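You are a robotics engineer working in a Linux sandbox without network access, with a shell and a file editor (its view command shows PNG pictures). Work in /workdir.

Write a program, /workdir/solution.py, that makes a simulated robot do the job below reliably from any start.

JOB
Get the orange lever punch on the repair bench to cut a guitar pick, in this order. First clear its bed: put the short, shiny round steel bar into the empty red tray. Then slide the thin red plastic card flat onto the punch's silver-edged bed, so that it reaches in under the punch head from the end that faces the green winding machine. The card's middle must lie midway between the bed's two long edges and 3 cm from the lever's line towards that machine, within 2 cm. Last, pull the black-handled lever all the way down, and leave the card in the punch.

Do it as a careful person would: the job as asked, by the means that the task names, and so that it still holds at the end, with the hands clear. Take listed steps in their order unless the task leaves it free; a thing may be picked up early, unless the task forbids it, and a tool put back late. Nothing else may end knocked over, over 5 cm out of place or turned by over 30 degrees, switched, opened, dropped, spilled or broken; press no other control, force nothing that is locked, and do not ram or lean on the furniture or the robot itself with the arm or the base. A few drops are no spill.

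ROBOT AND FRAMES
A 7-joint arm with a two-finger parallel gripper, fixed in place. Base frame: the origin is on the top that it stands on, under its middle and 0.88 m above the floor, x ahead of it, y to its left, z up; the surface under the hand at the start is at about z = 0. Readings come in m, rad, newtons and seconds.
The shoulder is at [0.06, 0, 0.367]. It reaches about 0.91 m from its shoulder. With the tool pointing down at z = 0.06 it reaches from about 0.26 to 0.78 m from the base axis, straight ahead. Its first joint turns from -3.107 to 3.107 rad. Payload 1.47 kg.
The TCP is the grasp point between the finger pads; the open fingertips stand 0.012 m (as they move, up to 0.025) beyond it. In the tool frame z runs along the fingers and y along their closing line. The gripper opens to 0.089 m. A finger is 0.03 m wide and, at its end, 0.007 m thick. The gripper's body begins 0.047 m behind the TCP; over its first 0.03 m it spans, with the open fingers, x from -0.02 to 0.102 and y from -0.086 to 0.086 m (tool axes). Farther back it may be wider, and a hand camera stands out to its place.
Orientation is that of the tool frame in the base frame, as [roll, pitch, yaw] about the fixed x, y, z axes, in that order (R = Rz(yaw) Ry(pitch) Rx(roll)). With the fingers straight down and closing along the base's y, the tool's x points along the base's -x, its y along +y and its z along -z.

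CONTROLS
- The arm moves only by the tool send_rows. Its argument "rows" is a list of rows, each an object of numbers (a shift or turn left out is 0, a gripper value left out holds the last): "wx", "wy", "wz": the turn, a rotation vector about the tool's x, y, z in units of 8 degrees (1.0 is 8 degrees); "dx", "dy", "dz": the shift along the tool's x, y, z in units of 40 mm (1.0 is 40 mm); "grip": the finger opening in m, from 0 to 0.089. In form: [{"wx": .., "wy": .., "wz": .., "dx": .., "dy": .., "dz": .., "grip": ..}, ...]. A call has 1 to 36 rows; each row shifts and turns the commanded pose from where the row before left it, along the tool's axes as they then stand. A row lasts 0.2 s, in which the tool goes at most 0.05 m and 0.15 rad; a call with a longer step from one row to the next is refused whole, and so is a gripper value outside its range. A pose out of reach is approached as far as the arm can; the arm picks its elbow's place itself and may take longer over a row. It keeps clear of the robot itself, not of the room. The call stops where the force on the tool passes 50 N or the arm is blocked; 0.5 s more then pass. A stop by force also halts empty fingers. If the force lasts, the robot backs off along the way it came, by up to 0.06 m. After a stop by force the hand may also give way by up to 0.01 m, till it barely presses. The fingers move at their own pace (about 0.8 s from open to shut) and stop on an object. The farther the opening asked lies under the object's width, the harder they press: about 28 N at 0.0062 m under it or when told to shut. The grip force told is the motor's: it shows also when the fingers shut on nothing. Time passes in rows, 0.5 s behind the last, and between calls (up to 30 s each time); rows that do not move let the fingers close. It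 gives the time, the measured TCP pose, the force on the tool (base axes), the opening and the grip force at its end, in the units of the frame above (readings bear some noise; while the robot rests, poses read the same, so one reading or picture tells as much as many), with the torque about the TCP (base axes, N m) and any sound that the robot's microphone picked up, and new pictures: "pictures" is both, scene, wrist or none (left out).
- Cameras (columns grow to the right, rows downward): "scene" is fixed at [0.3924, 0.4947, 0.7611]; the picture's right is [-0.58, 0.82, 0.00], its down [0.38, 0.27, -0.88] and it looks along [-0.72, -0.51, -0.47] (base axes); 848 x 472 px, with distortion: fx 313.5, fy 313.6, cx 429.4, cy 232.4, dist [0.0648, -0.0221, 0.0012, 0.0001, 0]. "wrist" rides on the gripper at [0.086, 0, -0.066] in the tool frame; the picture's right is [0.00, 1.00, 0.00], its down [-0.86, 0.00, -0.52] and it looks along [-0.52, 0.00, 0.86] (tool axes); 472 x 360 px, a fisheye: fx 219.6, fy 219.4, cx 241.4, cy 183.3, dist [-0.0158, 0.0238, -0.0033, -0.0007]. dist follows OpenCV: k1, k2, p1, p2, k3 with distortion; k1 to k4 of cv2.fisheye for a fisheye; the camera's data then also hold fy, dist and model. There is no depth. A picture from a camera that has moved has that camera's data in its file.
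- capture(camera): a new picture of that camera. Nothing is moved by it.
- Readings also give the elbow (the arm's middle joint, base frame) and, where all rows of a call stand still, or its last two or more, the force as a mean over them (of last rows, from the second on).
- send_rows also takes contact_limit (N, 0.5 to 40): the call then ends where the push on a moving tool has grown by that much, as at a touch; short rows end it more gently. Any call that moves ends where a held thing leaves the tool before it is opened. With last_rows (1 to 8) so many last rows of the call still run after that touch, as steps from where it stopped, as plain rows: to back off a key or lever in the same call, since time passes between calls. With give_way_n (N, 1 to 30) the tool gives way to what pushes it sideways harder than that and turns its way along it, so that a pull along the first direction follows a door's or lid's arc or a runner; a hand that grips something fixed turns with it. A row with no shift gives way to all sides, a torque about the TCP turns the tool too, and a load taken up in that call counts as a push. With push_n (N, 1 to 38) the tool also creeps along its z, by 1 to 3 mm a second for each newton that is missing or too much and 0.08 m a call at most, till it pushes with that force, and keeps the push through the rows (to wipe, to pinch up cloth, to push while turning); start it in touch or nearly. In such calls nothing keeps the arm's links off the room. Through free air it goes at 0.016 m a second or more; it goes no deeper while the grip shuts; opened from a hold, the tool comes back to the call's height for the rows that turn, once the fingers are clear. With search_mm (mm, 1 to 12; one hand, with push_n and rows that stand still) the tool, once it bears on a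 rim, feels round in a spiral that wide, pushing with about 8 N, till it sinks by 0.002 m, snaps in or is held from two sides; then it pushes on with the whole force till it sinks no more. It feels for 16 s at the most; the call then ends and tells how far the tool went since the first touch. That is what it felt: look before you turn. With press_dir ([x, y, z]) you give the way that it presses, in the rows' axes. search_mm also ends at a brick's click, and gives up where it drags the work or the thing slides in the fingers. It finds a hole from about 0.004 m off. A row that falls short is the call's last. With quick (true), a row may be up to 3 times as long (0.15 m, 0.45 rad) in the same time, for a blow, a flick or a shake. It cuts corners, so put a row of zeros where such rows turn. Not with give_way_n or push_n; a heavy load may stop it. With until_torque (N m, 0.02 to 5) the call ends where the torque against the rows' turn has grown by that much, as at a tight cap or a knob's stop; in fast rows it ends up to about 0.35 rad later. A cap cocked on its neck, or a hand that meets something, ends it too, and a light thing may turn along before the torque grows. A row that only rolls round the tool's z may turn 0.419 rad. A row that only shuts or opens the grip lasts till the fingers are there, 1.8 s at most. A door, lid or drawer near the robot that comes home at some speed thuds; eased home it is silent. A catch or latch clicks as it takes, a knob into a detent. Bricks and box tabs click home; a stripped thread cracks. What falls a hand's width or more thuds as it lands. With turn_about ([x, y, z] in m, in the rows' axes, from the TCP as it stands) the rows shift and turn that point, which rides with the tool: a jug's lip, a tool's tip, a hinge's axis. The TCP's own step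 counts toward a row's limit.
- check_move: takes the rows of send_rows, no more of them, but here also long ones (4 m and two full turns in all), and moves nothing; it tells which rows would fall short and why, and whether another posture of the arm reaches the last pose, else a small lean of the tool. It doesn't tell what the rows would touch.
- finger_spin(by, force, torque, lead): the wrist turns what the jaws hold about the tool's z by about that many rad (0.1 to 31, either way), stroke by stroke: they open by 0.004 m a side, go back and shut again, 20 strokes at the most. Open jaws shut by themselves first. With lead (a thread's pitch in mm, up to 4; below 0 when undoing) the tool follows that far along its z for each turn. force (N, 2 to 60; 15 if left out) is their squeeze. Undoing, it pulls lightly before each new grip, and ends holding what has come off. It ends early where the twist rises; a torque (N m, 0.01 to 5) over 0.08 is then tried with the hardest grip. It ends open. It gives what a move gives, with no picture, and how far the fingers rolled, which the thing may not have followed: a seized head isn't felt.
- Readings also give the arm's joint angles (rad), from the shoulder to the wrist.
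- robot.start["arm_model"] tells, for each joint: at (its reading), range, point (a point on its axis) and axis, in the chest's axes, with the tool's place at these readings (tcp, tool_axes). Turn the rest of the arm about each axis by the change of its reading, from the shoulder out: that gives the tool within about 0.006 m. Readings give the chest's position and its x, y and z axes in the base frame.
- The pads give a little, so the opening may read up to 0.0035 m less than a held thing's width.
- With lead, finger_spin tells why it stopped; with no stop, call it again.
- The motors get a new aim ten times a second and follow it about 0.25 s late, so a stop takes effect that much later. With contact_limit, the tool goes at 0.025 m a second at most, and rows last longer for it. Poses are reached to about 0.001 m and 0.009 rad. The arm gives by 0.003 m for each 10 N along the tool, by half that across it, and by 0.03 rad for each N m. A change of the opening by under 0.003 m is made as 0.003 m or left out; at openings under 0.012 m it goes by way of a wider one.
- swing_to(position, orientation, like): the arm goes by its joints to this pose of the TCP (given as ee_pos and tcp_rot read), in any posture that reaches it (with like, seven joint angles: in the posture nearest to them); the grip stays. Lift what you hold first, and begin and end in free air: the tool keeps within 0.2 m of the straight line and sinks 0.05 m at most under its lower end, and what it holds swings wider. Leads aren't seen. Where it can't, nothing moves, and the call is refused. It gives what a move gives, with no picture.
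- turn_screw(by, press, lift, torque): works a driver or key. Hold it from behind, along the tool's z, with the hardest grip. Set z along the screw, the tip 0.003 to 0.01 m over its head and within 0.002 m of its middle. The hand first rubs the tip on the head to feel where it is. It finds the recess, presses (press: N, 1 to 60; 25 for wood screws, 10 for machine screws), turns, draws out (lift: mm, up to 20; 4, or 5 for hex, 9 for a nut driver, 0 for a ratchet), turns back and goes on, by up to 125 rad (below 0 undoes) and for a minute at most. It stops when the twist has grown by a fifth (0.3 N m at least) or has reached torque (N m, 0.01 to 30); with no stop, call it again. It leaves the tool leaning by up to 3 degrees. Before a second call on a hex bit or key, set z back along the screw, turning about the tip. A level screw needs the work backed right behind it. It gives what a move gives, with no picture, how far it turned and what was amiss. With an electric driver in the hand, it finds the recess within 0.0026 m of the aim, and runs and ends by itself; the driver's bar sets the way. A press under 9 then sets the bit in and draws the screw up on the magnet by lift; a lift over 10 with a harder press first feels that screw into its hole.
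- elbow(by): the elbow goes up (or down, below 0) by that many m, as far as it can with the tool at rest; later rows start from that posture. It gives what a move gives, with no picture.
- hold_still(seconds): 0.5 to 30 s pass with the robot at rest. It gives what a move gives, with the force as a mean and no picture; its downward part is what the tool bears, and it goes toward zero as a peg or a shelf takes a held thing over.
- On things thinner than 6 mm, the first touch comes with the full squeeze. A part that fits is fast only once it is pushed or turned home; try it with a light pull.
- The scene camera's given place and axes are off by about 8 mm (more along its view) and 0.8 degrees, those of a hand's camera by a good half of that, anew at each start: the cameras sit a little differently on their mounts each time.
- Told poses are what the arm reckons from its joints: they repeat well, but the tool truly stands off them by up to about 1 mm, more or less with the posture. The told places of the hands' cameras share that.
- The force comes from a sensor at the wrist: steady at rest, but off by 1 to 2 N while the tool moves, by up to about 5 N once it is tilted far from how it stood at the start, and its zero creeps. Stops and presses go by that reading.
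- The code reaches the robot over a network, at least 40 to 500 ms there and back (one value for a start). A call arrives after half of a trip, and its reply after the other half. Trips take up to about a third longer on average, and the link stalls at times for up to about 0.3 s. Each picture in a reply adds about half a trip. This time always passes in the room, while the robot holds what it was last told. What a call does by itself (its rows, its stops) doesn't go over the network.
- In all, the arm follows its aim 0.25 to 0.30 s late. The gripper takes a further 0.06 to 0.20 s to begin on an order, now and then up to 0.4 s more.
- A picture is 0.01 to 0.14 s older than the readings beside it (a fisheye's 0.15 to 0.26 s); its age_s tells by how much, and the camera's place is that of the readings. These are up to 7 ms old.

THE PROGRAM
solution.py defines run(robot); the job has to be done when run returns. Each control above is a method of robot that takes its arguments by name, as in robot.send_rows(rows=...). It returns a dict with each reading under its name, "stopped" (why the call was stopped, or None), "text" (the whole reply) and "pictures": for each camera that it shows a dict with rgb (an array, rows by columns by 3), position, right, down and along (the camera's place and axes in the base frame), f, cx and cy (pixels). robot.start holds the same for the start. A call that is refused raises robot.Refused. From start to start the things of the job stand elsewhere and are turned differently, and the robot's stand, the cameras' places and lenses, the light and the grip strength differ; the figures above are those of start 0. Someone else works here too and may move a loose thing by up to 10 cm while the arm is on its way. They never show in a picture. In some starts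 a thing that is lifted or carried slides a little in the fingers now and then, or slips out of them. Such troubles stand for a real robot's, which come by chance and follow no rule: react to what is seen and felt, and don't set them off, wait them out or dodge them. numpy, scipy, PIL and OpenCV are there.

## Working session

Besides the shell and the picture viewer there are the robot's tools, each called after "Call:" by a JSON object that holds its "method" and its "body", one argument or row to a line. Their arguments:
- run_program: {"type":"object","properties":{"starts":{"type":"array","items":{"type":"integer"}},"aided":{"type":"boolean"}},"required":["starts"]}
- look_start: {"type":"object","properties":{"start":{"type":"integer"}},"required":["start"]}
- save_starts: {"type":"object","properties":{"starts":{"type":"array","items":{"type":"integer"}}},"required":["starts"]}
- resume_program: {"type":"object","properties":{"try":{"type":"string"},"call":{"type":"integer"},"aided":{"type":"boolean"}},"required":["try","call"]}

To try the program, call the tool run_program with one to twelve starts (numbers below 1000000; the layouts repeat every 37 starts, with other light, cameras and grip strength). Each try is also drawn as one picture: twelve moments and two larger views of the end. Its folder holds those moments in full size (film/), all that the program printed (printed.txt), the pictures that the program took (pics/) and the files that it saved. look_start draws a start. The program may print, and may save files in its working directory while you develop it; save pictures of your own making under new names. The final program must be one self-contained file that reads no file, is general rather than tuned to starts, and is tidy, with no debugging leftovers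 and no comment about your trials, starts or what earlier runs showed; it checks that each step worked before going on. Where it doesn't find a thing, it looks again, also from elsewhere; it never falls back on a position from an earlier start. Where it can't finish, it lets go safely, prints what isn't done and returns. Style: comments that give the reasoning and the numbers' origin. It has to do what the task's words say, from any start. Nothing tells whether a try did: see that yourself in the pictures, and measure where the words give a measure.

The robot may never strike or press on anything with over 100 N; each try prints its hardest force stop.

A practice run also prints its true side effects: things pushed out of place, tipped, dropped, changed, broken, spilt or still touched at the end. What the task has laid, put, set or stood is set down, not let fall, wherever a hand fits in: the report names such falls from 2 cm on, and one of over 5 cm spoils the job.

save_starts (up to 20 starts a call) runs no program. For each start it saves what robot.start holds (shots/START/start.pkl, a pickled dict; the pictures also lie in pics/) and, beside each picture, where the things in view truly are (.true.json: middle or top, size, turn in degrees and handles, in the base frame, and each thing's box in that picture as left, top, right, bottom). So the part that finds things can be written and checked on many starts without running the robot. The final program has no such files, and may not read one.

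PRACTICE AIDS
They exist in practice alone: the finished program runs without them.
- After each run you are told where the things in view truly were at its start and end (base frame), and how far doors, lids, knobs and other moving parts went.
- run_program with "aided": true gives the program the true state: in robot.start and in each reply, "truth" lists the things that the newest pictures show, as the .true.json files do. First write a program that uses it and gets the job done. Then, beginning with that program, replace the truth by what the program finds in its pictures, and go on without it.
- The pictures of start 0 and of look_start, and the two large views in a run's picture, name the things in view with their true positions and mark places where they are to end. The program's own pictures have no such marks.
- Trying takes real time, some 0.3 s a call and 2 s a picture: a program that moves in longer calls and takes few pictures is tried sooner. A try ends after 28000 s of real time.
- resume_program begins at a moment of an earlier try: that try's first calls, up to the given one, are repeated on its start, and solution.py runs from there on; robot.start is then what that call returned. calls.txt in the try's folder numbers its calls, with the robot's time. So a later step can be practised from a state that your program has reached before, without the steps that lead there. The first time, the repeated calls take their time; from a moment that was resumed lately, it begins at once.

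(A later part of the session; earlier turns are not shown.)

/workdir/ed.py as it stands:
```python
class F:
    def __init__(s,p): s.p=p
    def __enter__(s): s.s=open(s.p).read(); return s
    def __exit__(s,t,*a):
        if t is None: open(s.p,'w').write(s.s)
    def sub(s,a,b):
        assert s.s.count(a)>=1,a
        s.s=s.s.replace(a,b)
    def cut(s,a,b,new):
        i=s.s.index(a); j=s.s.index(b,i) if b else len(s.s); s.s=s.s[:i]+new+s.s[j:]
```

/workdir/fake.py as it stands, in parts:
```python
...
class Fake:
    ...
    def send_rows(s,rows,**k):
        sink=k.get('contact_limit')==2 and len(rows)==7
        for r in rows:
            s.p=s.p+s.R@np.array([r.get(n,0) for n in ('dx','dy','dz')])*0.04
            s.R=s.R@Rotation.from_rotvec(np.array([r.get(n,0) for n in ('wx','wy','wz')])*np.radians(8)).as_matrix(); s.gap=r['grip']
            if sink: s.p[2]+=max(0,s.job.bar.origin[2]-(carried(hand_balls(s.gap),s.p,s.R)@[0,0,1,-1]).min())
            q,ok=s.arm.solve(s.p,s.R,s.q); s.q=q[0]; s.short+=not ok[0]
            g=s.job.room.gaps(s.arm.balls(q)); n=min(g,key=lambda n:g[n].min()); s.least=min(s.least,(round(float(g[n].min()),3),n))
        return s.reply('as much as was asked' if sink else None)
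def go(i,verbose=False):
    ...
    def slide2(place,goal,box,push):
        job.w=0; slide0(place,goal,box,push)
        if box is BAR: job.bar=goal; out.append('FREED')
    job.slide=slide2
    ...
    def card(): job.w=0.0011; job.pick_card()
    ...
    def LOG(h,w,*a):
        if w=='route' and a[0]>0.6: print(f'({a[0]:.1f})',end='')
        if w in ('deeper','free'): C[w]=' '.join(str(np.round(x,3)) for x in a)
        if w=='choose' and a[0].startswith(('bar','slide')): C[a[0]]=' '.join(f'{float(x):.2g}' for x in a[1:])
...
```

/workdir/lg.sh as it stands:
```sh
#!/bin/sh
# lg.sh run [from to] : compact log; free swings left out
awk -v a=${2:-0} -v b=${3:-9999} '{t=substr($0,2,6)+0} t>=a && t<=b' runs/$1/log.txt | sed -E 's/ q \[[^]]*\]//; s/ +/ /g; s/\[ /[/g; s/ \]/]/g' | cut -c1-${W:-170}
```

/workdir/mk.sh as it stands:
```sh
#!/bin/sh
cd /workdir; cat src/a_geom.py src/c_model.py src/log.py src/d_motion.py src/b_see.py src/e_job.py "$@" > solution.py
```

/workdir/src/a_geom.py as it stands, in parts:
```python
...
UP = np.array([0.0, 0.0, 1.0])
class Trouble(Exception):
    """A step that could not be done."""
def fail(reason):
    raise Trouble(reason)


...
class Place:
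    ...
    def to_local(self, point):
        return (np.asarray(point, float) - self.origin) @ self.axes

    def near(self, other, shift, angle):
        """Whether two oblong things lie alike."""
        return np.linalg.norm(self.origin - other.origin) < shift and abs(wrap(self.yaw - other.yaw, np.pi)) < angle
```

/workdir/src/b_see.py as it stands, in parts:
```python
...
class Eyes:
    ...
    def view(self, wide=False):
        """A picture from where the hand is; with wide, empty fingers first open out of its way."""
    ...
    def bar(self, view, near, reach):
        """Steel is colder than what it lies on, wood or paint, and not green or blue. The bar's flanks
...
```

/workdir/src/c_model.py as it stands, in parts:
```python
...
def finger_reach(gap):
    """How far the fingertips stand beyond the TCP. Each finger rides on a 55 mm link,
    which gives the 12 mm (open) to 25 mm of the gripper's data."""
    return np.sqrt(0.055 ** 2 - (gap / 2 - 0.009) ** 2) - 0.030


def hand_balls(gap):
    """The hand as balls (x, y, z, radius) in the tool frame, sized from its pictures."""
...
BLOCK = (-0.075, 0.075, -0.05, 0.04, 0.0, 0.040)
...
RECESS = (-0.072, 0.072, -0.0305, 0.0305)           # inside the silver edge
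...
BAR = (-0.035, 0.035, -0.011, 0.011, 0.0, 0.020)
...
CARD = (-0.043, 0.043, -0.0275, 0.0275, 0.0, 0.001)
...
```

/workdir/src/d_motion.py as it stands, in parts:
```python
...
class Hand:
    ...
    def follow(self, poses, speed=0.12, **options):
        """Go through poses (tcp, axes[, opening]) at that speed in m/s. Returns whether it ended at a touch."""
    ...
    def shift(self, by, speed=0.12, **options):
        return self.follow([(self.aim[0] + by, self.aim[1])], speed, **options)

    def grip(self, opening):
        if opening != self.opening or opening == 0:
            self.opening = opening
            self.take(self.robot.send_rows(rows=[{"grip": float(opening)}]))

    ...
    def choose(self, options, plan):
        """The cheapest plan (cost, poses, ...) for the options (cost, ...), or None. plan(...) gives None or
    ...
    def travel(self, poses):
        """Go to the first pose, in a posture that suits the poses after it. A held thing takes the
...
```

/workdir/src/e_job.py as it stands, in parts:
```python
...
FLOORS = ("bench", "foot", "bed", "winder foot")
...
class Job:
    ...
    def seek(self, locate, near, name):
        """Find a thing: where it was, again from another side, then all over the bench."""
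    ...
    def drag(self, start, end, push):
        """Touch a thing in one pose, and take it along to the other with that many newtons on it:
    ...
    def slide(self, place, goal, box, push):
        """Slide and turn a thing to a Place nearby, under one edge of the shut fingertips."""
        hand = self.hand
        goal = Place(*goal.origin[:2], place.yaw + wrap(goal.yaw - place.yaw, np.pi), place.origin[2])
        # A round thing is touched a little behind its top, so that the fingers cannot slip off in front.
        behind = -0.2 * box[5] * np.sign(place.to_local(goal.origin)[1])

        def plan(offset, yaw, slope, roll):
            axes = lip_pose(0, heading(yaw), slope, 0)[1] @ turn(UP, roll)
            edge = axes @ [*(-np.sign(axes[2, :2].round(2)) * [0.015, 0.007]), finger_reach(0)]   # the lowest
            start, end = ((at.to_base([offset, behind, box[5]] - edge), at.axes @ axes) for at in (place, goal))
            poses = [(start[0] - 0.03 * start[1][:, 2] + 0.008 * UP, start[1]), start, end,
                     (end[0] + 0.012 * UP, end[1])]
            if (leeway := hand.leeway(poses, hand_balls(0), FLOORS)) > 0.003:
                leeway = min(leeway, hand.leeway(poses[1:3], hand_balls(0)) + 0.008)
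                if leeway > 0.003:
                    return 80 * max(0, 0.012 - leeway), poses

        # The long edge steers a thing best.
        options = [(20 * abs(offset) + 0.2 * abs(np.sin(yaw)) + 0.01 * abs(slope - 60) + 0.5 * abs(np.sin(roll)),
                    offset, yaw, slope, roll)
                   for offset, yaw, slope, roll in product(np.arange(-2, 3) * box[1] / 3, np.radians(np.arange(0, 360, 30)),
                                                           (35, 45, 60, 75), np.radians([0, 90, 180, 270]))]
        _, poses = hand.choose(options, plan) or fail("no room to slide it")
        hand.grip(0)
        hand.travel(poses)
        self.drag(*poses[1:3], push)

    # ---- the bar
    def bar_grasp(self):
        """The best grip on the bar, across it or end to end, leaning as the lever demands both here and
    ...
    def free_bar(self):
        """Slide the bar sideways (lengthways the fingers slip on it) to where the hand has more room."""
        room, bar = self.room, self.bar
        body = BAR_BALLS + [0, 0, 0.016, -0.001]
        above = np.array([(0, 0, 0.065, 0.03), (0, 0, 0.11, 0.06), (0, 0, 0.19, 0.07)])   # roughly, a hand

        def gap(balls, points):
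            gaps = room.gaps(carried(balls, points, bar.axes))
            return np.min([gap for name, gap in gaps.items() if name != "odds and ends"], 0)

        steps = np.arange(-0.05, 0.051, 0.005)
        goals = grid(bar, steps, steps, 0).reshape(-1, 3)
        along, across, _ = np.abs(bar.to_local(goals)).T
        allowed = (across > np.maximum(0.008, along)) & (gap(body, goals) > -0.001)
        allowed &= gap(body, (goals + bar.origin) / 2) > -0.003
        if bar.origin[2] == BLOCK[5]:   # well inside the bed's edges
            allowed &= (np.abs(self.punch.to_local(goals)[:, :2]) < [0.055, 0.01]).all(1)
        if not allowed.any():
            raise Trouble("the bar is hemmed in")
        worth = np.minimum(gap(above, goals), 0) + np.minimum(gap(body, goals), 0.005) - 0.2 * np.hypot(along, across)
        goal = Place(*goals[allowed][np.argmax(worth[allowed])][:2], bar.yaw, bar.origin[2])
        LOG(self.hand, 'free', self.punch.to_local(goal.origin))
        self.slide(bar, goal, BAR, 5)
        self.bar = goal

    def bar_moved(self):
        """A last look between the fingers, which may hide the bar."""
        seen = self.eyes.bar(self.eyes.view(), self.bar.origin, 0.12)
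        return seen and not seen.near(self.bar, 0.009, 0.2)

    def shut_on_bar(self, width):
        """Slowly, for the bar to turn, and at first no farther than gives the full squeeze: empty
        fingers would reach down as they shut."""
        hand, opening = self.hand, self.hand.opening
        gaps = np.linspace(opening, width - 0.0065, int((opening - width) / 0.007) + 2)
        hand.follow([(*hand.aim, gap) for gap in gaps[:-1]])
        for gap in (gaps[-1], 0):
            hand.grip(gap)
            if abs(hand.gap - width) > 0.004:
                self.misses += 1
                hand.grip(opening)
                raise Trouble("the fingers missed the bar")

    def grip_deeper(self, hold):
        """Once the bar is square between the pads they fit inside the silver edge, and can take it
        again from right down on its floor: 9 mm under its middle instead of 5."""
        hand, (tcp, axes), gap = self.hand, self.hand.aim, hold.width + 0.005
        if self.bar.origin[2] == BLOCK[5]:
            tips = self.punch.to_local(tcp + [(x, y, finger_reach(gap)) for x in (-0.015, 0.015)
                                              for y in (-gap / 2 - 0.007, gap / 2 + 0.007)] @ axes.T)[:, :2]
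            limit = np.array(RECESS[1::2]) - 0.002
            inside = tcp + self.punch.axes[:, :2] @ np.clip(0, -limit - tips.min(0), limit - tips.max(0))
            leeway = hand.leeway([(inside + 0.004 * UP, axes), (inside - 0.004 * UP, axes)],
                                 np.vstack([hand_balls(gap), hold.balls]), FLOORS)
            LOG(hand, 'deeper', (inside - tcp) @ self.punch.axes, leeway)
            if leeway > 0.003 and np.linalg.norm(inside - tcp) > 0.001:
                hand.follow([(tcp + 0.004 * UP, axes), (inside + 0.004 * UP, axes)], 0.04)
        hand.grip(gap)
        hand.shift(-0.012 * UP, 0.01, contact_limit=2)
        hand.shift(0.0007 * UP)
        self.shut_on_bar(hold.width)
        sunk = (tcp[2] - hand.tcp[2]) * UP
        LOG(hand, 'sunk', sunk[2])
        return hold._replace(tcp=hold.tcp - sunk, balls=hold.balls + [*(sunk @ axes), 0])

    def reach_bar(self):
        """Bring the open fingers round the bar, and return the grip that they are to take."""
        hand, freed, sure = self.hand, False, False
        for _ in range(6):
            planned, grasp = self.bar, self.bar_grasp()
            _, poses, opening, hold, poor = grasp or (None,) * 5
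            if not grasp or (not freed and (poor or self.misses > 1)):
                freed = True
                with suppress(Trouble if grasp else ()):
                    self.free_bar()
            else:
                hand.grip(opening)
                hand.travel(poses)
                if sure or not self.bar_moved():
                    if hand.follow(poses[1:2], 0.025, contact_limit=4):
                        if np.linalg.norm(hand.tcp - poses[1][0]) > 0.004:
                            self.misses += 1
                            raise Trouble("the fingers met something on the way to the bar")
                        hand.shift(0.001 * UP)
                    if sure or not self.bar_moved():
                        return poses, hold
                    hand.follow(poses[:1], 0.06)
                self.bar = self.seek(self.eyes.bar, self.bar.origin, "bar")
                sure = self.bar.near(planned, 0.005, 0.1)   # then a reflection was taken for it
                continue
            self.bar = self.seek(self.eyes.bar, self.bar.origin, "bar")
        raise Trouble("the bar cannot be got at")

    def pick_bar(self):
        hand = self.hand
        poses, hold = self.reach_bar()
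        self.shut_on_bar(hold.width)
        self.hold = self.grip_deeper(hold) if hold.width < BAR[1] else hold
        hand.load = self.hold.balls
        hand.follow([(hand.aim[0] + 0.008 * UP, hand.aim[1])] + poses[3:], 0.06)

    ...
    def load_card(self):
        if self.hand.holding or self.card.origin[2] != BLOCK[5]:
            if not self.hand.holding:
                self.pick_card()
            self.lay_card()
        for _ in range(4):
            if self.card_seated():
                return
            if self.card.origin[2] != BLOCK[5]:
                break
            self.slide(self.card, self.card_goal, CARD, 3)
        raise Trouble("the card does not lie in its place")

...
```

```bash
cd /workdir && cat > /tmp/e3.py <<'EOF'
from ed import F
with F('src/e_job.py') as f:
    f.cut('    def reach_bar','        self.shut_on_bar(hold.width)\n        self.hold','''    def close_in(self, poses, look):
        """Bring the open fingers round the bar. Returns False if on the way it is seen to have been moved."""
        hand = self.hand

        def moved():   # the fingers may hide it, so not seeing it tells nothing
            seen = look and self.eyes.bar(self.eyes.view(), self.bar.origin, 0.12)
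            return seen and not seen.near(self.bar, 0.009, 0.2)

        hand.travel(poses)
        if moved():
            return False
        if hand.follow(poses[1:2], 0.025, contact_limit=4):
            if np.linalg.norm(hand.tcp - poses[1][0]) > 0.004:
                self.misses += 1
                raise Trouble("the fingers met something on the way to the bar")
            hand.shift(0.001 * UP)
        if moved():
            hand.follow(poses[:1], 0.06)
            return False
        return True

    def pick_bar(self):
        hand, freed, look = self.hand, False, True
        for _ in range(6):
            planned = self.bar
            _, poses, opening, hold, poor = self.bar_grasp() or (None,) * 5
            slid = (not hold or (not freed and (poor or self.misses > 1))) and self.free_bar()
            if not slid:
                hand.grip(opening or fail("the bar is hemmed in"))
                if self.close_in(poses, look):
                    break
            self.bar = self.seek(self.eyes.bar, self.bar.origin, "bar")
            # If it only seemed to have been moved, the same reflection would mislead again.
            freed, look = freed or slid, slid or not self.bar.near(planned, 0.005, 0.1)
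        else:
            raise Trouble("the bar cannot be got at")
''')
    f.cut('    def bar_moved','    def shut_on_bar','')
    f.sub('''        if not allowed.any():
            raise Trouble("the bar is hemmed in")
''','''        if not allowed.any():
            return False
''')
    f.sub('''        self.slide(bar, goal, BAR, 5)
        self.bar = goal
''','''        return self.slide(bar, goal, BAR, 5)
''')
    f.sub('''to where the hand has more room."""''','''to where the hand has more room, if it can be."""''')
    f.sub('''        """Slide and turn a thing to a Place nearby, under one edge of the shut fingertips."""''','''        """Slide and turn a thing to a Place nearby, under one edge of the shut fingertips.
        Returns whether there was room for it."""''')
    f.sub('''        _, poses = hand.choose(options, plan) or fail("no room to slide it")
        hand.grip(0)
        hand.travel(poses)
        self.drag(*poses[1:3], push)
''','''        _, poses = hand.choose(options, plan) or (None, None)
        if poses:
            hand.grip(0)
            hand.travel(poses)
            self.drag(*poses[1:3], push)
        return bool(poses)
''')
    f.sub('''            if self.card.origin[2] != BLOCK[5]:
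                break
            self.slide(self.card, self.card_goal, CARD, 3)
''','''            if self.card.origin[2] != BLOCK[5] or not self.slide(self.card, self.card_goal, CARD, 3):
                break
''')
with F('fake.py') as f:
    f.sub('''        job.w=0; slide0(place,goal,box,push)
        if box is BAR: job.bar=goal; out.append('FREED')''','''        job.w=0; ok=slide0(place,goal,box,push)
        if box is BAR and ok: job.bar=goal; out.append('FREED')
        if not ok: out.append('NOSLIDE')
        return ok''')
EOF
PYTHONPATH=. python3 /tmp/e3.py; ./mk.sh; cat par.sh; (timeout 550 python3 fake.py 1 2 3 5 > /tmp/fa.txt 2>&1 & timeout 550 python3 fake.py 6 19 20 21 > /tmp/fb.txt 2>&1; wait); cat /tmp/fa.txt /tmp/fb.txt
```

```text
#!/bin/sh
export OMP_NUM_THREADS=1 OPENBLAS_NUM_THREADS=1
python $1 $(seq 0 18) > v/o1.txt 2>&1 & python $1 $(seq 19 36) > v/o2.txt 2>&1; wait; cat v/o1.txt v/o2.txt
1 put8 chk5 high 0.14 2.1 1 0 -0.004 0 0.21 -1 | 2.3 0 0 0 0 0 | None  38s
2  high 0.10 1.7 1 0 0 0 0.38 -1 | 1.1 2.6 0 0 0 0 | None  30s
(0.6)(0.7)3  high 0.15 1.6 0 0.79 0.02 0 0.21 -1 | 0.41 0 0 0 0 0 | [-0.     0.019  0.   ] 0.013  33s
(0.8)5  high 0.11 1.4 0 0 0 0 0.56 -1 | 1.2 2.4 -0.2 0 0 0 | [0. 0. 0.] 0.007  42s
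6 FREED pick5 high 0.09 1.1 1 0 0 0 0.21 -1 | 0.7 0 0 0 -0.018 0 | None [0.055 0.003 0.04 ] 41s
19 FREED high 0.15 1 0 0.79 0 0 -0.21 1 | 1.1 2.4 0 0.018 0 0 | [0. 0. 0.] 0.017 [0.055 0.004 0.04 ] 53s
20 FREED pick6 high 0.10 1.4 0 -0.52 0.02 0 0.38 -1 | 0.35 3.1 0 0 0 0 | [-0.    -0.007  0.   ] 0.011 [ 0.037 -0.004  0.04 ] 31s
21 FREED pick5 high 0.13 1.4 0 0.79 0 0 -0.21 1 | 2.5 4.2 0 0 0 0 | [0. 0. 0.] 0.016 [ 0.053 -0.005  0.04 ] 43s
```

```bash
cd /workdir && cat > /tmp/e4.py <<'EOF'
from ed import F
with F('src/e_job.py') as f:
    f.cut('    def grip_deeper','    def close_in','''    def grip_deeper(self, hold):
        """Once the bar is square between the pads they fit inside the silver edge, and can take it
        again from right down on its floor: 9 mm under its middle instead of 5."""
        hand, (tcp, axes), gap = self.hand, self.hand.aim, hold.width + 0.005
        inside = tcp
        if self.bar.origin[2] == BLOCK[5] and hold.width < BAR[1]:
            tips = self.punch.to_local(tcp + [(x, y, finger_reach(gap)) for x in (-0.015, 0.015)
                                              for y in (-gap / 2 - 0.007, gap / 2 + 0.007)] @ axes.T)[:, :2]
            limit = np.array(RECESS[1::2]) - 0.002
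            shift = self.punch.axes[:, :2] @ np.clip(0, -limit - tips.min(0), limit - tips.max(0))
            leeway = hand.leeway([(tcp + shift + rise * UP, axes) for rise in (0.004, -0.004)],
                                 np.vstack([hand_balls(gap), hold.balls]), FLOORS)
            LOG(hand, 'deeper', shift @ self.punch.axes, leeway)
            if leeway > 0.003 and np.linalg.norm(shift) > 0.001:
                inside = tcp + shift
                hand.follow([(tcp + 0.004 * UP, axes), (inside + 0.004 * UP, axes)], 0.04)
        hand.grip(gap)
        if hand.follow([(inside - 0.007 * UP, axes)], 0.01, contact_limit=2):
            hand.shift(0.0007 * UP)
        self.shut_on_bar(hold.width)
        sunk = (tcp[2] - hand.tcp[2]) * UP
        LOG(hand, 'sunk', sunk[2])
        return hold._replace(tcp=hold.tcp - sunk, balls=hold.balls + [*(sunk @ axes), 0])

''')
    f.sub('''self.grip_deeper(hold) if hold.width < BAR[1] else hold''','''self.grip_deeper(hold)''')
with F('fake.py') as f:
    f.sub("len(rows)==7","abs(np.linalg.norm([rows[0].get(n,0) for n in ('dx','dy','dz')])*0.04-0.00185)<0.0002")
EOF
PYTHONPATH=. python3 /tmp/e4.py; ./mk.sh; cat src/t4.py src/t5.py
```

```text
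def run(robot):
    def show(r, tag):
        t = [x for x in r.get("truth", []) if "bar" in x["name"]]
        R = Rotation.from_euler("xyz", r["tcp_rot"]).as_matrix()
        print(tag, r.get("clock"), r.get("finger_gap"), r.get("grasp_force"), [(np.round((np.array(x["centre"]) - r["ee_pos"]) @ R, 4), x["yaw"], x.get("tilt")) for x in t], r["stopped"])
        return r["stopped"]
    show(robot.send_rows(rows=[{}], pictures="wrist"), "start")
    for k in range(6):
        if show(robot.send_rows(rows=[{"dz": -0.3}] * 4 + [{"dz": 0.3}] * 4, pictures="wrist"), "moved"): break

def run(robot):
    job = Job(robot); hand = job.hand
    job.survey(); job.pick_card()
    def show(r, tag):
        t = [x for x in r.get("truth", []) if "blank" in x["name"]]
        R = Rotation.from_euler("xyz", r["tcp_rot"]).as_matrix()
        print(tag, r.get("clock"), r.get("finger_gap"), [(np.round((np.array(x["centre"]) - r["ee_pos"]) @ R * 1000).astype(int).tolist(), x["yaw"], x.get("tilt")) for x in t], (r["stopped"] or "")[:50])
        return r["stopped"]
    show(robot.send_rows(rows=[{}], pictures="wrist"), "start")
    d = hand.axes.T @ UP * 0.6
    row = lambda s: dict(dx=s*d[0], dy=s*d[1], dz=s*d[2])
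    for k in range(7):
        if show(robot.send_rows(rows=([row(1)] * 4 + [row(-1)] * 4) * 2, pictures="wrist"), f"{0.384*(k+1):.1f}m"): break
```

Call:
{"method": "run_program", "body": {
  "starts": [149,150,151,154,168],
  "aided": true
}}

```text
start 149: the program ran to its end; ended at 185 s after 96 calls; force stops 0; side effects: none; picture: runs/020_start149/film.png
truly, at the start (base frame, m): steel tone bar middle [0.286, -0.461, 0.052], turned 80.0 degrees; reject tray middle [0.214, -0.199, 0.015], turned -180.0 degrees; celluloid blank middle [0.1, -0.2, 0.022], turned -90.0 degrees; pick punch bed top [0.266, -0.44, 0.04], turned -180.0 degrees; pick punch lever middle [0.24, -0.385, 0.155], turned to -0.0 degrees (shut 0.0, open 27.0)
truly, at the end (base frame, m): steel tone bar middle [0.214, -0.201, 0.014], turned -179.0 degrees; reject tray middle [0.214, -0.199, 0.015], turned -180.0 degrees; celluloid blank middle [0.267, -0.441, 0.041], turned 0.0 degrees; pick punch bed top [0.266, -0.44, 0.04], turned -180.0 degrees; pick punch lever middle [0.24, -0.385, 0.155], turned to -0.0 degrees (shut 0.0, open 27.0); sponge middle [0.44, -0.22, 0.016]; pickup winder crank middle [0.478, -0.43, 0.122], turned to 0.0 degrees (shut 0.0, open 360.0); guitar polish tin middle [0.1, -0.201, 0.011], turned -90.0 degrees; pickup winder zero button middle [0.55, -0.387, 0.058], slid to -0.0 (shut 0.0, open 0.003); felt dauber middle [0.39, 0.045, 0.029], turned -90.0 degrees; pickup bobbin middle [0.618, -0.42, 0.1], turned to -0.0 degrees (shut 0.0, open 360.0); oil dish middle [0.5, 0.045, 0.013], turned -90.0 degrees
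truly, parts that move: pick punch lever turns from 0 (shut) to 27 (open) degrees: -0 at the start, -0 to 25.6 on the way, -0 at the end; pickup winder crank turns from 0 (shut) to 360 (open) degrees: 0 at the start, 0 to 0 on the way, 0 at the end; pickup bobbin turns from 0 (shut) to 360 (open) degrees: -0 at the start, -0 to -0 on the way, -0 at the end; pickup winder zero button slides from 0 (shut) to 3 (open) mm: -0 at the start, -0 to -0 on the way, -0 at the end; guitar tuner power switch turns from 0 (shut) to 24 (open) degrees: -0 at the start, -0 to -0 on the way, -0 at the end; ultrasonic bath stop button slides from 0 (shut) to 3 (open) mm: -0 at the start, -0 to -0 on the way, -0 at the end
Done.

start 150: the program ran to its end; ended at 212 s after 100 calls; force stops 0; side effects: none; picture: runs/020_start150/film.png
truly, at the start (base frame, m): steel tone bar middle [0.228, -0.435, 0.052], turned 86.0 degrees; reject tray middle [0.263, -0.254, 0.015], turned -7.0 degrees; celluloid blank middle [0.05, -0.2, 0.022], turned -90.0 degrees; pick punch bed top [0.216, -0.44, 0.04], turned 180.0 degrees; pick punch lever middle [0.19, -0.385, 0.155], turned to -0.0 degrees (shut 0.0, open 27.0)
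truly, at the end (base frame, m): steel tone bar middle [0.268, -0.234, 0.014], turned -5.0 degrees; reject tray middle [0.263, -0.254, 0.015], turned -7.0 degrees; celluloid blank middle [0.217, -0.443, 0.041], turned 0.0 degrees; pick punch bed top [0.216, -0.44, 0.04], turned 180.0 degrees; pick punch lever middle [0.19, -0.385, 0.155], turned to -0.0 degrees (shut 0.0, open 27.0); sponge middle [0.39, -0.22, 0.016]; pickup winder crank middle [0.428, -0.43, 0.122], turned to 0.0 degrees (shut 0.0, open 360.0); guitar polish tin middle [0.05, -0.201, 0.011], turned -90.0 degrees; pickup winder zero button middle [0.5, -0.387, 0.058], slid to -0.0 (shut 0.0, open 0.003); felt dauber middle [0.34, 0.045, 0.029], turned -90.0 degrees; pickup bobbin middle [0.568, -0.42, 0.1], turned to -0.0 degrees (shut 0.0, open 360.0); oil dish middle [0.45, 0.045, 0.013], turned -90.0 degrees
truly, parts that move: pick punch lever turns from 0 (shut) to 27 (open) degrees: -0 at the start, -0 to 25.6 on the way, -0 at the end; pickup winder crank turns from 0 (shut) to 360 (open) degrees: 0 at the start, 0 to 0 on the way, 0 at the end; pickup bobbin turns from 0 (shut) to 360 (open) degrees: -0 at the start, -0 to -0 on the way, -0 at the end; pickup winder zero button slides from 0 (shut) to 3 (open) mm: -0 at the start, -0 to -0 on the way, -0 at the end; guitar tuner power switch turns from 0 (shut) to 24 (open) degrees: -0 at the start, -0 to -0 on the way, -0 at the end
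Done.

start 151: the program ran to its end; ended at 168 s after 100 calls; force stops 0; side effects: none; picture: runs/020_start151/film.png
truly, at the start (base frame, m): steel tone bar middle [0.513, -0.126, 0.052], turned -5.0 degrees; reject tray middle [0.339, 0.11, 0.015], turned -19.0 degrees; celluloid blank middle [0.212, -0.071, 0.022], turned -45.0 degrees; pick punch bed top [0.499, -0.123, 0.04], turned -135.0 degrees; pick punch lever middle [0.442, -0.103, 0.155], turned to -0.0 degrees (shut 0.0, open 27.0)
truly, at the end (base frame, m): steel tone bar middle [0.328, 0.115, 0.014], turned -18.0 degrees; reject tray middle [0.339, 0.11, 0.015], turned -19.0 degrees; celluloid blank middle [0.499, -0.123, 0.041], turned 46.0 degrees; pick punch bed top [0.499, -0.123, 0.04], turned -135.0 degrees; pick punch lever middle [0.442, -0.103, 0.155], turned to -0.0 degrees (shut 0.0, open 27.0); sponge middle [0.467, 0.156, 0.016]; pickup winder crank middle [0.642, 0.034, 0.122], turned to 0.0 degrees (shut 0.0, open 360.0); guitar polish tin middle [0.213, -0.072, 0.011], turned -45.0 degrees; pickup winder zero button middle [0.662, 0.115, 0.058], slid to -0.0 (shut 0.0, open 0.003); felt dauber middle [0.244, 0.308, 0.029], turned -45.0 degrees; pickup bobbin middle [0.734, 0.14, 0.1], turned to -0.0 degrees (shut 0.0, open 360.0); oil dish middle [0.322, 0.385, 0.013], turned -45.0 degrees
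truly, parts that move: pick punch lever turns from 0 (shut) to 27 (open) degrees: -0 at the start, -0 to 25.6 on the way, -0 at the end; pickup winder crank turns from 0 (shut) to 360 (open) degrees: 0 at the start, 0 to 0 on the way, 0 at the end; pickup winder zero button slides from 0 (shut) to 3 (open) mm: -0 at the start, -0 to -0 on the way, -0 at the end; pickup bobbin turns from 0 (shut) to 360 (open) degrees: -0 at the start, -0 to -0 on the way, -0 at the end; guitar tuner power switch turns from 0 (shut) to 24 (open) degrees: -0 at the start, -0 to -0 on the way, -0 at the end; turntable start button slides from 0 (shut) to 3 (open) mm: -0 at the start, -0 to -0 on the way, -0 at the end
Done.

start 154: the program ran to its end; ended at 266 s after 122 calls; force stops 0; side effects: none; picture: runs/020_start154/film.png
truly, at the start (base frame, m): steel tone bar middle [0.228, -0.458, 0.052], turned 120.0 degrees; reject tray middle [0.255, -0.216, 0.015], turned 84.0 degrees; celluloid blank middle [0.05, -0.2, 0.022], turned -90.0 degrees; pick punch bed top [0.216, -0.44, 0.04], turned 180.0 degrees; pick punch lever middle [0.19, -0.385, 0.155], turned to -0.0 degrees (shut 0.0, open 27.0)
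truly, at the end (base frame, m): steel tone bar middle [0.253, -0.214, 0.014], turned 174.0 degrees; reject tray middle [0.255, -0.216, 0.015], turned 84.0 degrees; celluloid blank middle [0.218, -0.439, 0.041], turned 0.0 degrees; pick punch bed top [0.216, -0.44, 0.04], turned 180.0 degrees; pick punch lever middle [0.19, -0.385, 0.155], turned to -0.0 degrees (shut 0.0, open 27.0); sponge middle [0.39, -0.22, 0.016]; pickup winder crank middle [0.428, -0.43, 0.122], turned to 0.0 degrees (shut 0.0, open 360.0); guitar polish tin middle [0.05, -0.202, 0.011], turned -90.0 degrees; pickup winder zero button middle [0.5, -0.387, 0.058], slid to -0.0 (shut 0.0, open 0.003); felt dauber middle [0.34, 0.045, 0.029], turned -90.0 degrees; pickup bobbin middle [0.568, -0.42, 0.1], turned to -0.0 degrees (shut 0.0, open 360.0); oil dish middle [0.45, 0.045, 0.013], turned -90.0 degrees
truly, parts that move: pick punch lever turns from 0 (shut) to 27 (open) degrees: -0 at the start, -0 to 25.6 on the way, -0 at the end; pickup winder crank turns from 0 (shut) to 360 (open) degrees: 0 at the start, 0 to 0 on the way, 0 at the end; pickup bobbin turns from 0 (shut) to 360 (open) degrees: -0 at the start, -0 to -0 on the way, -0 at the end; pickup winder zero button slides from 0 (shut) to 3 (open) mm: -0 at the start, -0 to -0 on the way, -0 at the end; guitar tuner power switch turns from 0 (shut) to 24 (open) degrees: -0 at the start, -0 to -0 on the way, -0 at the end
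putting the bar into the tray: the held thing left the tool; the commanded pose is now the measured one
Done.

start 168: the program ran to its end; ended at 165 s after 97 calls; force stops 0; side effects: none; picture: runs/020_start168/film.png
truly, at the start (base frame, m): steel tone bar middle [0.522, -0.124, 0.052], turned 108.0 degrees; reject tray middle [0.296, 0.076, 0.015], turned -144.0 degrees; celluloid blank middle [0.212, -0.071, 0.022], turned -45.0 degrees; pick punch bed top [0.499, -0.123, 0.04], turned -135.0 degrees; pick punch lever middle [0.442, -0.103, 0.155], turned to -0.0 degrees (shut 0.0, open 27.0); pickup winder crank middle [0.642, 0.034, 0.122], turned to 0.0 degrees (shut 0.0, open 360.0)
truly, at the end (base frame, m): steel tone bar middle [0.294, 0.076, 0.014], turned 36.0 degrees; reject tray middle [0.296, 0.076, 0.015], turned -144.0 degrees; celluloid blank middle [0.318, -0.307, 0.001], turned 63.0 degrees; pick punch bed top [0.499, -0.123, 0.04], turned -135.0 degrees; pick punch lever middle [0.442, -0.103, 0.155], turned to -0.0 degrees (shut 0.0, open 27.0); empty record sleeve middle [0.142, -0.481, 0.392], turned -45.0 degrees; vinyl record middle [0.142, -0.481, 0.394], turned -45.0 degrees; guitar polish tin middle [0.213, -0.071, 0.011], turned -45.0 degrees; pickup winder crank middle [0.642, 0.034, 0.122], turned to 0.0 degrees (shut 0.0, open 360.0)
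truly, parts that move: pick punch lever turns from 0 (shut) to 27 (open) degrees: -0 at the start, -0 to -0 on the way, -0 at the end; pickup winder crank turns from 0 (shut) to 360 (open) degrees: 0 at the start, 0 to 0 on the way, 0 at the end; pickup winder zero button slides from 0 (shut) to 3 (open) mm: -0 at the start, -0 to -0 on the way, -0 at the end; pickup bobbin turns from 0 (shut) to 360 (open) degrees: -0 at the start, -0 to -0 on the way, -0 at the end; turntable start button slides from 0 (shut) to 3 (open) mm: -0 at the start, -0 to -0 on the way, -0 at the end
sliding the card into the punch: the held thing left the tool; the commanded pose is now the measured one
sliding the card into the punch: a pose is out of reach
sliding the card into the punch: the card is not on its tin
sliding the card into the punch: the card is not on its tin
sliding the card into the punch: the card is not on its tin
Not done: sliding the card into the punch; pulling the lever
```

```bash
cd /workdir && W=190 ./lg.sh 020_start168 95 170 | grep -v "route\|choose bar_rest"; echo; W=170 ./lg.sh 020_start154 60 175 | grep -v "route\|choose bar_rest"; for s in 149 150 151; do W=150 ./lg.sh 020_start$s 20 999 | grep -E "bar_gras|free|deeper|sunk|slide|TROUBLE|miss|depth" ; done
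```

```text
[96.8] move [0.1133 0.2852 0.1638] z[-0. 0. -1.] err [0.6 -0.2 -0.2] F [0.1 -0.1 -0.1] gap 0.0216 
[98.8] move [0.0216 0.2659 0.2676] z[-0.17 0.12 -0.98] err [-0.5 0. 0.2] F [-0.2 0.4 0.1] gap 0.0216 
[100.0] move [-0.1172 0.2078 0.1904] z[-0.29 0.18 -0.94] err [-0.1 -0.1 -0.2] F [-0.1 0.1 0.1] gap 0.0216 
[101.5] move [-0.1317 0.202 0.1565] z[-0.22 0.51 -0.83] err [-0.5 0.1 -0.1] F [0.4 0.1 0.1] gap 0.0216 
[102.9] move [-0.1405 0.1999 0.1043] z[-0.01 0.74 -0.67] err [0.2 0.1 -0.6] F [0.4 -0.1 0.4] gap 0.0216 
[102.9] see 0.043 at [-0.1307 0.2485 0.] yaw 90.0 score 0.76 share 0.49
[102.9] see 0.043 at [-0.1398 0.2404 0.021] yaw -89.8 score 0.93 share 0.93
[102.9] see 0.043 at [-0.1559 0.2203 0.04] yaw -89.6 score 0.73 share 0.45
[105.1] move [-0.1397 0.2454 0.0601] z[-0.01 0.74 -0.67] err [0.1 0.2 0.2] F [0.5 0.1 -0.1] gap 0.0216 
[106.6] move [-0.1398 0.2455 0.0526] z[-0.01 0.74 -0.67] err [0. 0.3 8.7] F [0.1 -0. 0.1] gap 0.0216 STOP stopped in row 5: the force on the tool changed by as much as was asked; the com 
[108.8] move [-0.1397 0.2225 0.0515] z[0. 0.74 -0.67] err [-0. -0.7 -1.1] F [0.4 0.9 2.2] gap 0.0216 
[109.9] move [-0.1391 0.2228 0.0633] z[0. 0.74 -0.67] err [0.6 0.3 -0.2] F [0.1 0.4 0.3] gap 0.0216 
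[110.9] move [-0.1396 0.1772 0.1048] z[0. 0.74 -0.67] err [-0. 0.1 -0.1] F [0.4 0.2 0.2] gap 0.0216 
[110.9] see 0.043 at [-0.1292 0.2374 0.] yaw 87.4 score 0.76 share 0.41
[110.9] see 0.043 at [-0.1386 0.216 0.021] yaw 89.5 score 0.93 share 0.94
[110.9] see 0.043 at [-0.1547 0.209 0.04] yaw -90.0 score 0.73 share 0.45
[113.3] move [-0.1393 0.1458 0.0384] z[0.01 0.84 -0.55] err [-0.1 -0.2 -0.4] F [0.2 -0.4 0.4] gap 0.0216 
[115.7] move [-0.1389 0.1779 0.0327] z[0.01 0.84 -0.55] err [0. -0.2 0.4] F [0.1 0.1 0.1] gap 0.0216 
[117.8] move [-0.139 0.1769 0.0491] z[0.01 0.95 -0.32] err [-0.1 -0. 0.6] F [0.3 -0.1 3.3] gap 0.0012 
[118.6] move [-0.139 0.1769 0.049] z[0.01 0.95 -0.32] err [-0.1 -0. 0.5] F [0.3 -0.3 3.3] gap 0.0012 
[121.8] move [-0.139 0.1784 0.1362] z[0.01 0.74 -0.67] err [-0.1 0.4 -0.] F [0.4 0.1 0.2] gap 0.0012 
[129.9] move [-0.0885 0.0986 0.197] z[-0.52 0.31 -0.79] err [-0. -0.3 0.1] F [-0.1 -0.1 -0.2] gap 0.0 heard: thud
[130.6] move [-0.0889 0.0986 0.197] z[-0.52 0.32 -0.8] err [-134.6 46.5 -105.7] F [-0.1 -0.2 0.2] gap 0.0 STOP the held thing left the tool; the commanded pose is now the measured one stoppe
[130.6] TROUBLE the held thing left the tool; the commanded pose is now the measured one
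[131.4] move [-0.0888 0.0987 0.1969] z[-0.52 0.32 -0.8] err [0.1 0.1 -0.1] F [-0.1 -0.3 0.2] gap 0.0 
[132.8] move [-0.0888 0.0985 0.2374] z[-0.52 0.31 -0.8] err [0.1 -0.1 0.4] F [0. 0.4 0.2] gap 0.0 
[133.8] move [-0.0887 0.0984 0.2374] z[-0.52 0.31 -0.8] err [0.2 -0.2 0.4] F [0.1 0.5 0.2] gap 0.0221 
[135.4] move [-0.139 0.1745 0.1046] z[0.01 0.74 -0.67] err [-0.1 -0.3 -0.3] F [0.4 -0.2 0.2] gap 0.0221 
[135.4] see 0.043 at [-0.0429 0.2161 0.] yaw -66.9 score 0.20 share 0.01
[135.4] see 0.043 at [-0.0608 0.202 0.021] yaw -51.6 score 0.20 share 0.02
[135.4] see 0.043 at [-0.0409 0.2434 0.04] yaw -11.6 score 0.33 share 0.17
[135.4] choose look_at. 3.43 4.7124 0.05 0.16
[137.6] move [-0.1551 0.1652 0.1529] z[-0.07 0.4 -0.91] err [-0.1 0.3 -0.] F [0.2 0.1 0.] gap 0.0221 
[139.2] move [-0.1382 0.1659 0.181] z[0. 0. -1.] err [0.4 -0.1 -0.] F [0.3 -0.1 0.2] gap 0.0221 
[140.6] move [-0.1382 0.166 0.1811] z[0. 0. -1.] err [0.4 0. 0.1] F [-0. -0.1 0.2] gap 0.0799 
[140.6] see 0.043 at [-0.0073 0.2693 0.] yaw -11.6 score 0.27 share 0.31
[140.6] see 0.043 at [-0.0056 0.2549 0.021] yaw -9.4 score 0.29 share 0.50
[140.6] see 0.043 at [-0.0125 0.2426 0.04] yaw -9.5 score 0.39 share 0.50
[140.6] choose look_at. 2.6716 4.7124 0.05 0.22
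[142.5] move [-0.1379 0.1658 0.2411] z[0. -0. -1.] err [0.7 -0.2 0.1] F [0.2 0.1 0.2] gap 0.0799 
[142.5] see 0.043 at [0.0012 0.268 0.] yaw -9.2 score 0.27 share 0.50
[142.5] see 0.043 at [-0.0176 0.2748 0.021] yaw 80.4 score 0.28 share 0.50
[142.5] see 0.043 at [-0.0106 0.2472 0.04] yaw -9.1 score 0.35 share 0.50
[142.5] choose look_at. 2.9464 4.7124 0.05 0.16
[144.5] move [-0.13 0.1496 0.1597] z[0. 0. -1.] err [0. -0.4 -0.3] F [0.4 0.1 -0.3] gap 0.0799 
[144.5] see 0.043 at [-0.0081 0.27 0.] yaw -9.3 score 0.27 share 0.24
[144.5] see 0.043 at [-0.0051 0.252 0.021] yaw -9.2 score 0.29 share 0.45
[144.5] see 0.043 at [-0.0122 0.2373 0.04] yaw -9.2 score 0.37 share 0.47
[144.5] choose look_at. 0.7018 0.0 0.0 0.16
[146.5] move [-0.0484 0.0906 0.2491] z[-0.09 -0.02 -1.] err [0.4 -0.1 0.2] F [-0.6 -0.3 -0.3] gap 0.0799 
[147.9] move [0.1047 0.1883 0.2356] z[-0.05 -0.1 -0.99] err [0.3 0.7 0.2] F [0.4 -0.4 0.] gap 0.0799 
[149.3] move [0.0794 0.2 0.1594] z[0. -0. -1.] err [-0.6 -0. -0.6] F [0.5 0.2 0.1] gap 0.0799 
[149.3] see 0.043 at [0.0565 0.2726 0.] yaw 80.8 score 0.27 share 0.49
[149.3] see 0.043 at [0.064 0.2705 0.021] yaw 80.9 score 0.27 share 0.50
[149.3] see 0.043 at [0.0709 0.2685 0.04] yaw 81.1 score 0.31 share 0.50
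[149.3] choose look_at. 0.5932 5.4978 0.0 0.16
[151.9] move [0.0416 0.0655 0.2113] z[-0.13 0. -0.99] err [0.6 0.7 0.] F [0. 0.1 0.1] gap 0.0799 
[153.0] move [-0.0404 0.0237 0.2556] z[-0.12 0.03 -0.99] err [0.1 0.2 -0.] F [0.1 -0.6 0.1] gap 0.0799 
[154.4] move [-0.0797 0.0008 0.1599] z[0. 0. -1.] err [0.3 0.8 -0.1] F [0.3 -0. 0.2] gap 0.0799 
[154.4] see 0.043 at [-0.2329 -0.0014 0.] yaw 17.3 score 0.58 share 0.76
[154.4] see 0.043 at [-0.2187 -0.0051 0.021] yaw 17.3 score 0.54 share 0.47
[154.4] see 0.043 at [-0.2056 -0.0086 0.04] yaw 17.9 score 0.48 share 0.43
[154.4] choose look_at. 0.8938 0.0 0.09 0.16
[157.6] move [-0.1432 -0.0014 0.1596] z[0. 0. -1.] err [-0.3 0. -0.4] F [0.1 -0.1 -0.2] gap 0.0799 
[157.6] see 0.043 at [-0.2328 -0.0003 0.] yaw 18.1 score 0.94 share 0.99
[157.6] see 0.043 at [-0.2208 -0.0041 0.021] yaw 18.0 score 0.81 share 0.47
[157.6] see 0.043 at [-0.2126 0.002 0.04] yaw 18.0 score 0.65 share 0.43
[159.3] move [-0.1433 -0.0014 0.1595] z[0. 0. -1.] err [-0.3 -0.1 -0.5] F [0.1 -0.1 -0.2] gap 0.0223 
[159.3] TROUBLE a pose is out of reach
[160.8] move [-0.1432 -0.0011 0.2005] z[0. 0. -1.] err [-0.3 0.3 0.5] F [0.3 0.1 -0.2] gap 0.0223 
[160.8] TROUBLE the card is not on its tin
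[162.2] move [-0.1427 -0.001 0.2402] z[0. 0. -1.] err [0.2 0.4 0.2] F [0.4 0.2 0.1] gap 0.0221 
[162.2] TROUBLE the card is not on its tin
[163.6] move [-0.143 -0.0014 0.2808] z[0. 0. -1.] err [-0.1 -0.1 0.8] F [0.2 -0.1 0.3] gap 0.0223 
[163.6] TROUBLE the card is not on its tin
[165.0] move [-0.1427 -0.0013 0.3202] z[0. 0. -1.] err [0.2 0.1 0.2] F [0.1 -0.2 0.2] gap 0.0223 

[60.0] move [0.0389 -0.0191 0.1999] z[-0. -0. -1.] err [-0.2 0.3 -0.1] F [-0.1 0.1 -0.5] gap 0.0799 
[60.0] see 0.034 at [0.0419 -0.0067 0.004] yaw -60.3 score 0.71 share 0.77
[60.0] see 0.034 at [0.0514 -0.0048 0.04] yaw -60.3 score 0.77 share 0.79
[60.0] choose bar_gras 1.1595 0.0 0.7854 -0.01 0.0 -0.2094 1.0
[78.5] move [0.0389 -0.0191 0.1999] z[-0. -0. -1.] err [-0.2 0.3 -0.1] F [0.1 0.1 -0.6] gap 0.0773 
[80.0] move [0.0569 0.0119 0.1704] z[-0.13 0.12 -0.98] err [-0.1 -0.5 -0.2] F [-0.1 0.2 -0.4] gap 0.0773 
[81.2] move [0.0783 0.0156 0.1484] z[-0.17 0.18 -0.97] err [-0.2 -0.3 0.1] F [-0. 0.1 -0.3] gap 0.0773 
[82.4] move [0.0688 -0.0164 0.1306] z[-0.2 0.06 -0.98] err [-0.4 0.6 -0.1] F [-0.6 0.2 -0.3] gap 0.0773 
[82.4] see 0.034 at [0.0235 -0.0001 0.004] yaw -62.5 score 0.53 share 0.52
[82.4] see 0.034 at [0.0499 -0.0041 0.04] yaw -60.8 score 0.83 share 0.94
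[86.5] move [0.0574 -0.0135 0.0719] z[-0.2 0.05 -0.98] err [0.2 0.2 -0.1] F [-0.1 0.1 -0.3] gap 0.0773 
[86.5] see 0.034 at [-0.0007 0.002 0.004] yaw -56.5 score 0.53 share 0.44
[86.5] see 0.034 at [0.045 -0.0049 0.04] yaw -64.6 score 0.72 share 0.77
[91.1] move [0.0572 -0.0138 0.072] z[-0.2 0.05 -0.98] err [0. -0.1 -0.] F [-0.5 -0. -0.1] gap 0.0218 
[92.4] move [0.0572 -0.0138 0.072] z[-0.2 0.05 -0.98] err [0. -0.1 -0.] F [-0.3 0.1 0.1] gap 0.0218 
[94.0] move [0.0572 -0.0138 0.072] z[-0.2 0.05 -0.98] err [0. -0.1 -0.] F [-0.6 0.1 0.] gap 0.0218 
[94.0] deeper [-0.0018 0.0075 0.] 0.0126
[95.2] move [0.0555 -0.0058 0.0756] z[-0.2 0.05 -0.98] err [0.1 0.4 -0.4] F [-0.2 -0. -1.] gap 0.0218 
[96.5] move [0.0556 -0.0062 0.0762] z[-0.2 0.06 -0.98] err [0.2 -0. 0.2] F [-0.5 0.1 -0.2] gap 0.0274 
[98.6] move [0.0556 -0.0063 0.068] z[-0.2 0.06 -0.98] err [0.2 -0.1 3.] F [-0.4 0.6 0.5] gap 0.0274 STOP stopped in row 6: the force on the tool changed by as much as was
[99.7] move [0.0555 -0.0065 0.0691] z[-0.2 0.05 -0.98] err [-0.1 -0.2 0.4] F [-0.3 0.2 -0.2] gap 0.0274 
[100.7] move [0.0555 -0.0064 0.069] z[-0.2 0.06 -0.98] err [-0.1 -0.1 0.3] F [-0.3 -0. -0.2] gap 0.0274 
[102.2] move [0.0555 -0.0064 0.069] z[-0.2 0.06 -0.98] err [-0.1 -0.1 0.3] F [-0.8 0.5 0.2] gap 0.0218 
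[103.8] move [0.0554 -0.0064 0.069] z[-0.2 0.06 -0.98] err [-0.2 -0.1 0.3] F [-0.5 -0.1 -0.2] gap 0.0218 
[103.8] sunk 0.003
[105.7] move [0.0653 -0.0134 0.1022] z[-0.2 0.06 -0.98] err [-0.4 0.3 0.2] F [-0.5 0.1 -0.9] gap 0.0218 
[114.4] move [0.1275 -0.0082 0.1534] z[-0.1 -0. -0.99] err [0.4 -0.2 0.5] F [-0.4 0.3 -0.3] gap 0.0 STOP the held thing left the tool; the commanded pose is now the measu
[114.4] TROUBLE the held thing left the tool; the commanded pose is now the measured one
[115.5] move [0.1273 -0.0083 0.1531] z[-0.1 -0.01 -0.99] err [-0.2 -0.1 -0.3] F [-0.4 0.3 0.] gap 0.0 
[117.1] move [0.1306 -0.0081 0.1928] z[-0.1 -0.01 -0.99] err [-1. -0.1 -0.4] F [-0.3 0.1 -0.2] gap 0.0 
[117.1] choose look_at. 0.5299 5.4978 0.0 0.16
[118.5] move [0.1276 -0.0086 0.1604] z[0. 0. -1.] err [0.3 -0.3 0.4] F [-0.4 0.4 -0.5] gap 0.0 
[120.3] move [0.1275 -0.0083 0.16] z[0. 0. -1.] err [0.2 0. 0.] F [-0.4 0.3 -0.3] gap 0.0795 
[120.3] see 0.034 at [0.1276 -0.0308 0.004] yaw -4.1 score 0.80 share 0.85
[120.3] see 0.034 at [0.1414 -0.0376 0.04] yaw 1.7 score 0.64 share 0.37
[120.3] choose bar_gras 0.7942 0.0 -0.2618 0.0 0.0 0.0 -1.0
[130.1] move [0.1275 -0.0083 0.16] z[0. 0. -1.] err [0.2 0. 0.] F [-0.2 0.1 -0.5] gap 0.0466 
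[131.8] move [0.128 -0.0304 0.0868] z[0. -0. -1.] err [0.3 0.4 -0.2] F [-0.6 0.3 -0.5] gap 0.0466 
[131.8] see 0.034 at [0.1277 -0.0307 0.004] yaw -2.5 score 0.77 share 0.69
[131.8] see 0.034 at [0.1614 -0.0379 0.04] yaw -14.8 score 0.45 share 0.31
[135.8] move [0.1278 -0.0304 0.0269] z[0. -0. -1.] err [0.1 0.4 -0.1] F [-0.3 0.3 -0.4] gap 0.0466 
[135.8] see 0.034 at [0.1271 -0.0327 0.004] yaw -0.7 score 0.47 share 0.60
[135.8] see 0.034 at [0.152 -0.1065 0.04] yaw 0.3 score 0.33 share 0.44
[138.7] move [0.1277 -0.0304 0.0271] z[0. -0. -1.] err [0. 0.4 0.1] F [-0.5 0.3 0.] gap 0.0218 
[139.9] move [0.1277 -0.0304 0.0271] z[0. -0. -1.] err [0. 0.4 0.1] F [-0.5 0.4 -0.3] gap 0.0218 
[141.5] move [0.1277 -0.0304 0.0271] z[0. -0. -1.] err [0. 0.4 0.1] F [-0.4 -0. -0.3] gap 0.0218 
[142.8] move [0.1278 -0.0304 0.0271] z[0. -0. -1.] err [0.1 0.4 0.1] F [-0.5 0.1 -0.1] gap 0.0274 
[144.2] move [0.128 -0.0312 0.0255] z[0. -0. -1.] err [0.3 -0.4 5.5] F [-0.1 0.1 -0.1] gap 0.0274 STOP stopped in row 3: the force on the tool changed by as much as was a
[145.3] move [0.1279 -0.0308 0.0267] z[0. -0. -1.] err [-0.1 0.4 0.5] F [-0.5 -0. -0.4] gap 0.0274 
[146.3] move [0.128 -0.0308 0.0266] z[0. -0. -1.] err [-0. 0.4 0.4] F [-0.4 0.1 -0.2] gap 0.0274 
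[147.8] move [0.1279 -0.0309 0.0266] z[0. -0. -1.] err [-0.1 0.3 0.4] F [-0.4 -0.2 -0.4] gap 0.0218 
[149.4] move [0.128 -0.0309 0.0265] z[0. -0. -1.] err [-0. 0.3 0.3] F [-0.4 0.1 -0.2] gap 0.0218 
[149.4] sunk 0.0005
[151.1] move [0.1277 -0.0306 0.0578] z[0. 0. -1.] err [0. 0.2 0.8] F [-0.2 -0.2 -0.5] gap 0.0218 
[159.7] move [0.1376 -0.0309 0.0998] z[0.07 -0.03 -1.] err [0.1 0.4 0.2] F [-0.1 0.2 -1.1] gap 0.0218 
[160.8] move [0.1307 0.0095 0.1218] z[0.1 0.09 -0.99] err [0.1 0.3 0.8] F [-0.8 0.2 -1.] gap 0.0218 
[162.9] move [0.113 0.2467 0.1293] z[0.04 0.11 -0.99] err [-0.4 0.6 -0.2] F [-0.3 -0.1 -0.8] gap 0.0218 
[164.3] move [0.0646 0.2266 0.0758] z[0. 0. -1.] err [-0.4 0.5 0.3] F [-0.2 0.3 -1.1] gap 0.0218 
[164.3] unmoved 107.0 1.0
[167.9] move [0.0653 0.2263 0.0302] z[0. 0. -1.] err [0.3 0.2 3.7] F [-0.5 -0. -0.4] gap 0.0218 STOP stopped in row 10: the force on the tool changed by as much as was as
[169.3] move [0.0653 0.2263 0.0301] z[0. 0. -1.] err [0. 0. -0.1] F [-0.3 -0.1 -0.2] gap 0.0318 
[170.6] move [0.0644 0.2262 0.0755] z[0. 0. -1.] err [-0.6 0.1 0.] F [-0.3 -0.3 -0.2] gap 0.0318 
[170.6] choose look_at. 0.7707 5.4978 0.05 0.16
[172.5] move [0.0887 0.2202 0.1042] z[-0.01 0. -1.] err [0.1 0.3 -0.4] F [-0.6 -0.1 0.] gap 0.0318 
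[174.0] move [0.1003 0.1903 0.1638] z[0. -0. -1.] err [-0.1 -0.4 -0.2] F [-0.3 0.1 -0.3] gap 0.0318 
[24.9] choose bar_gras 1.9458 1.0 0.0 -0.004 0.0 0.2094 -1.0
[66.0] sunk 0.0041
[143.8] depth 0.0217
[156.7] miss [0.0023 -0.0011 0.] -0.0702
[182.2] miss [0.0025 -0.001 0.] 0.3977
[25.4] choose bar_gras 1.7081 1.0 0.0 0.0 0.0 0.2094 -1.0
[25.4] free [0.0547 -0.0072 0.04]
[25.4] choose slide.<l 0.642 0.0 1.5708 60.0 3.1416
[63.5] choose bar_gras 1.7882 1.0 0.0 0.0 0.0 0.2094 -1.0
[111.6] sunk 0.0045
[172.0] depth 0.0208
[183.7] miss [0.0015 -0.0027 -0.] -0.6322
[209.4] miss [0.0015 -0.003 -0.] 0.117
[40.2] deeper [-0. 0.0195 0.] 0.0126
[49.2] sunk 0.0034
[114.8] depth 0.0176
[125.8] miss [0.0011 0.0034 0.] -1.956
[125.8] choose slide.<l 0.6736 0.0143 3.1416 60.0 3.1416
[139.7] miss [0.0004 0.0001 0.] 0.687
[164.9] miss [0.0004 -0. 0.] 0.5587
```

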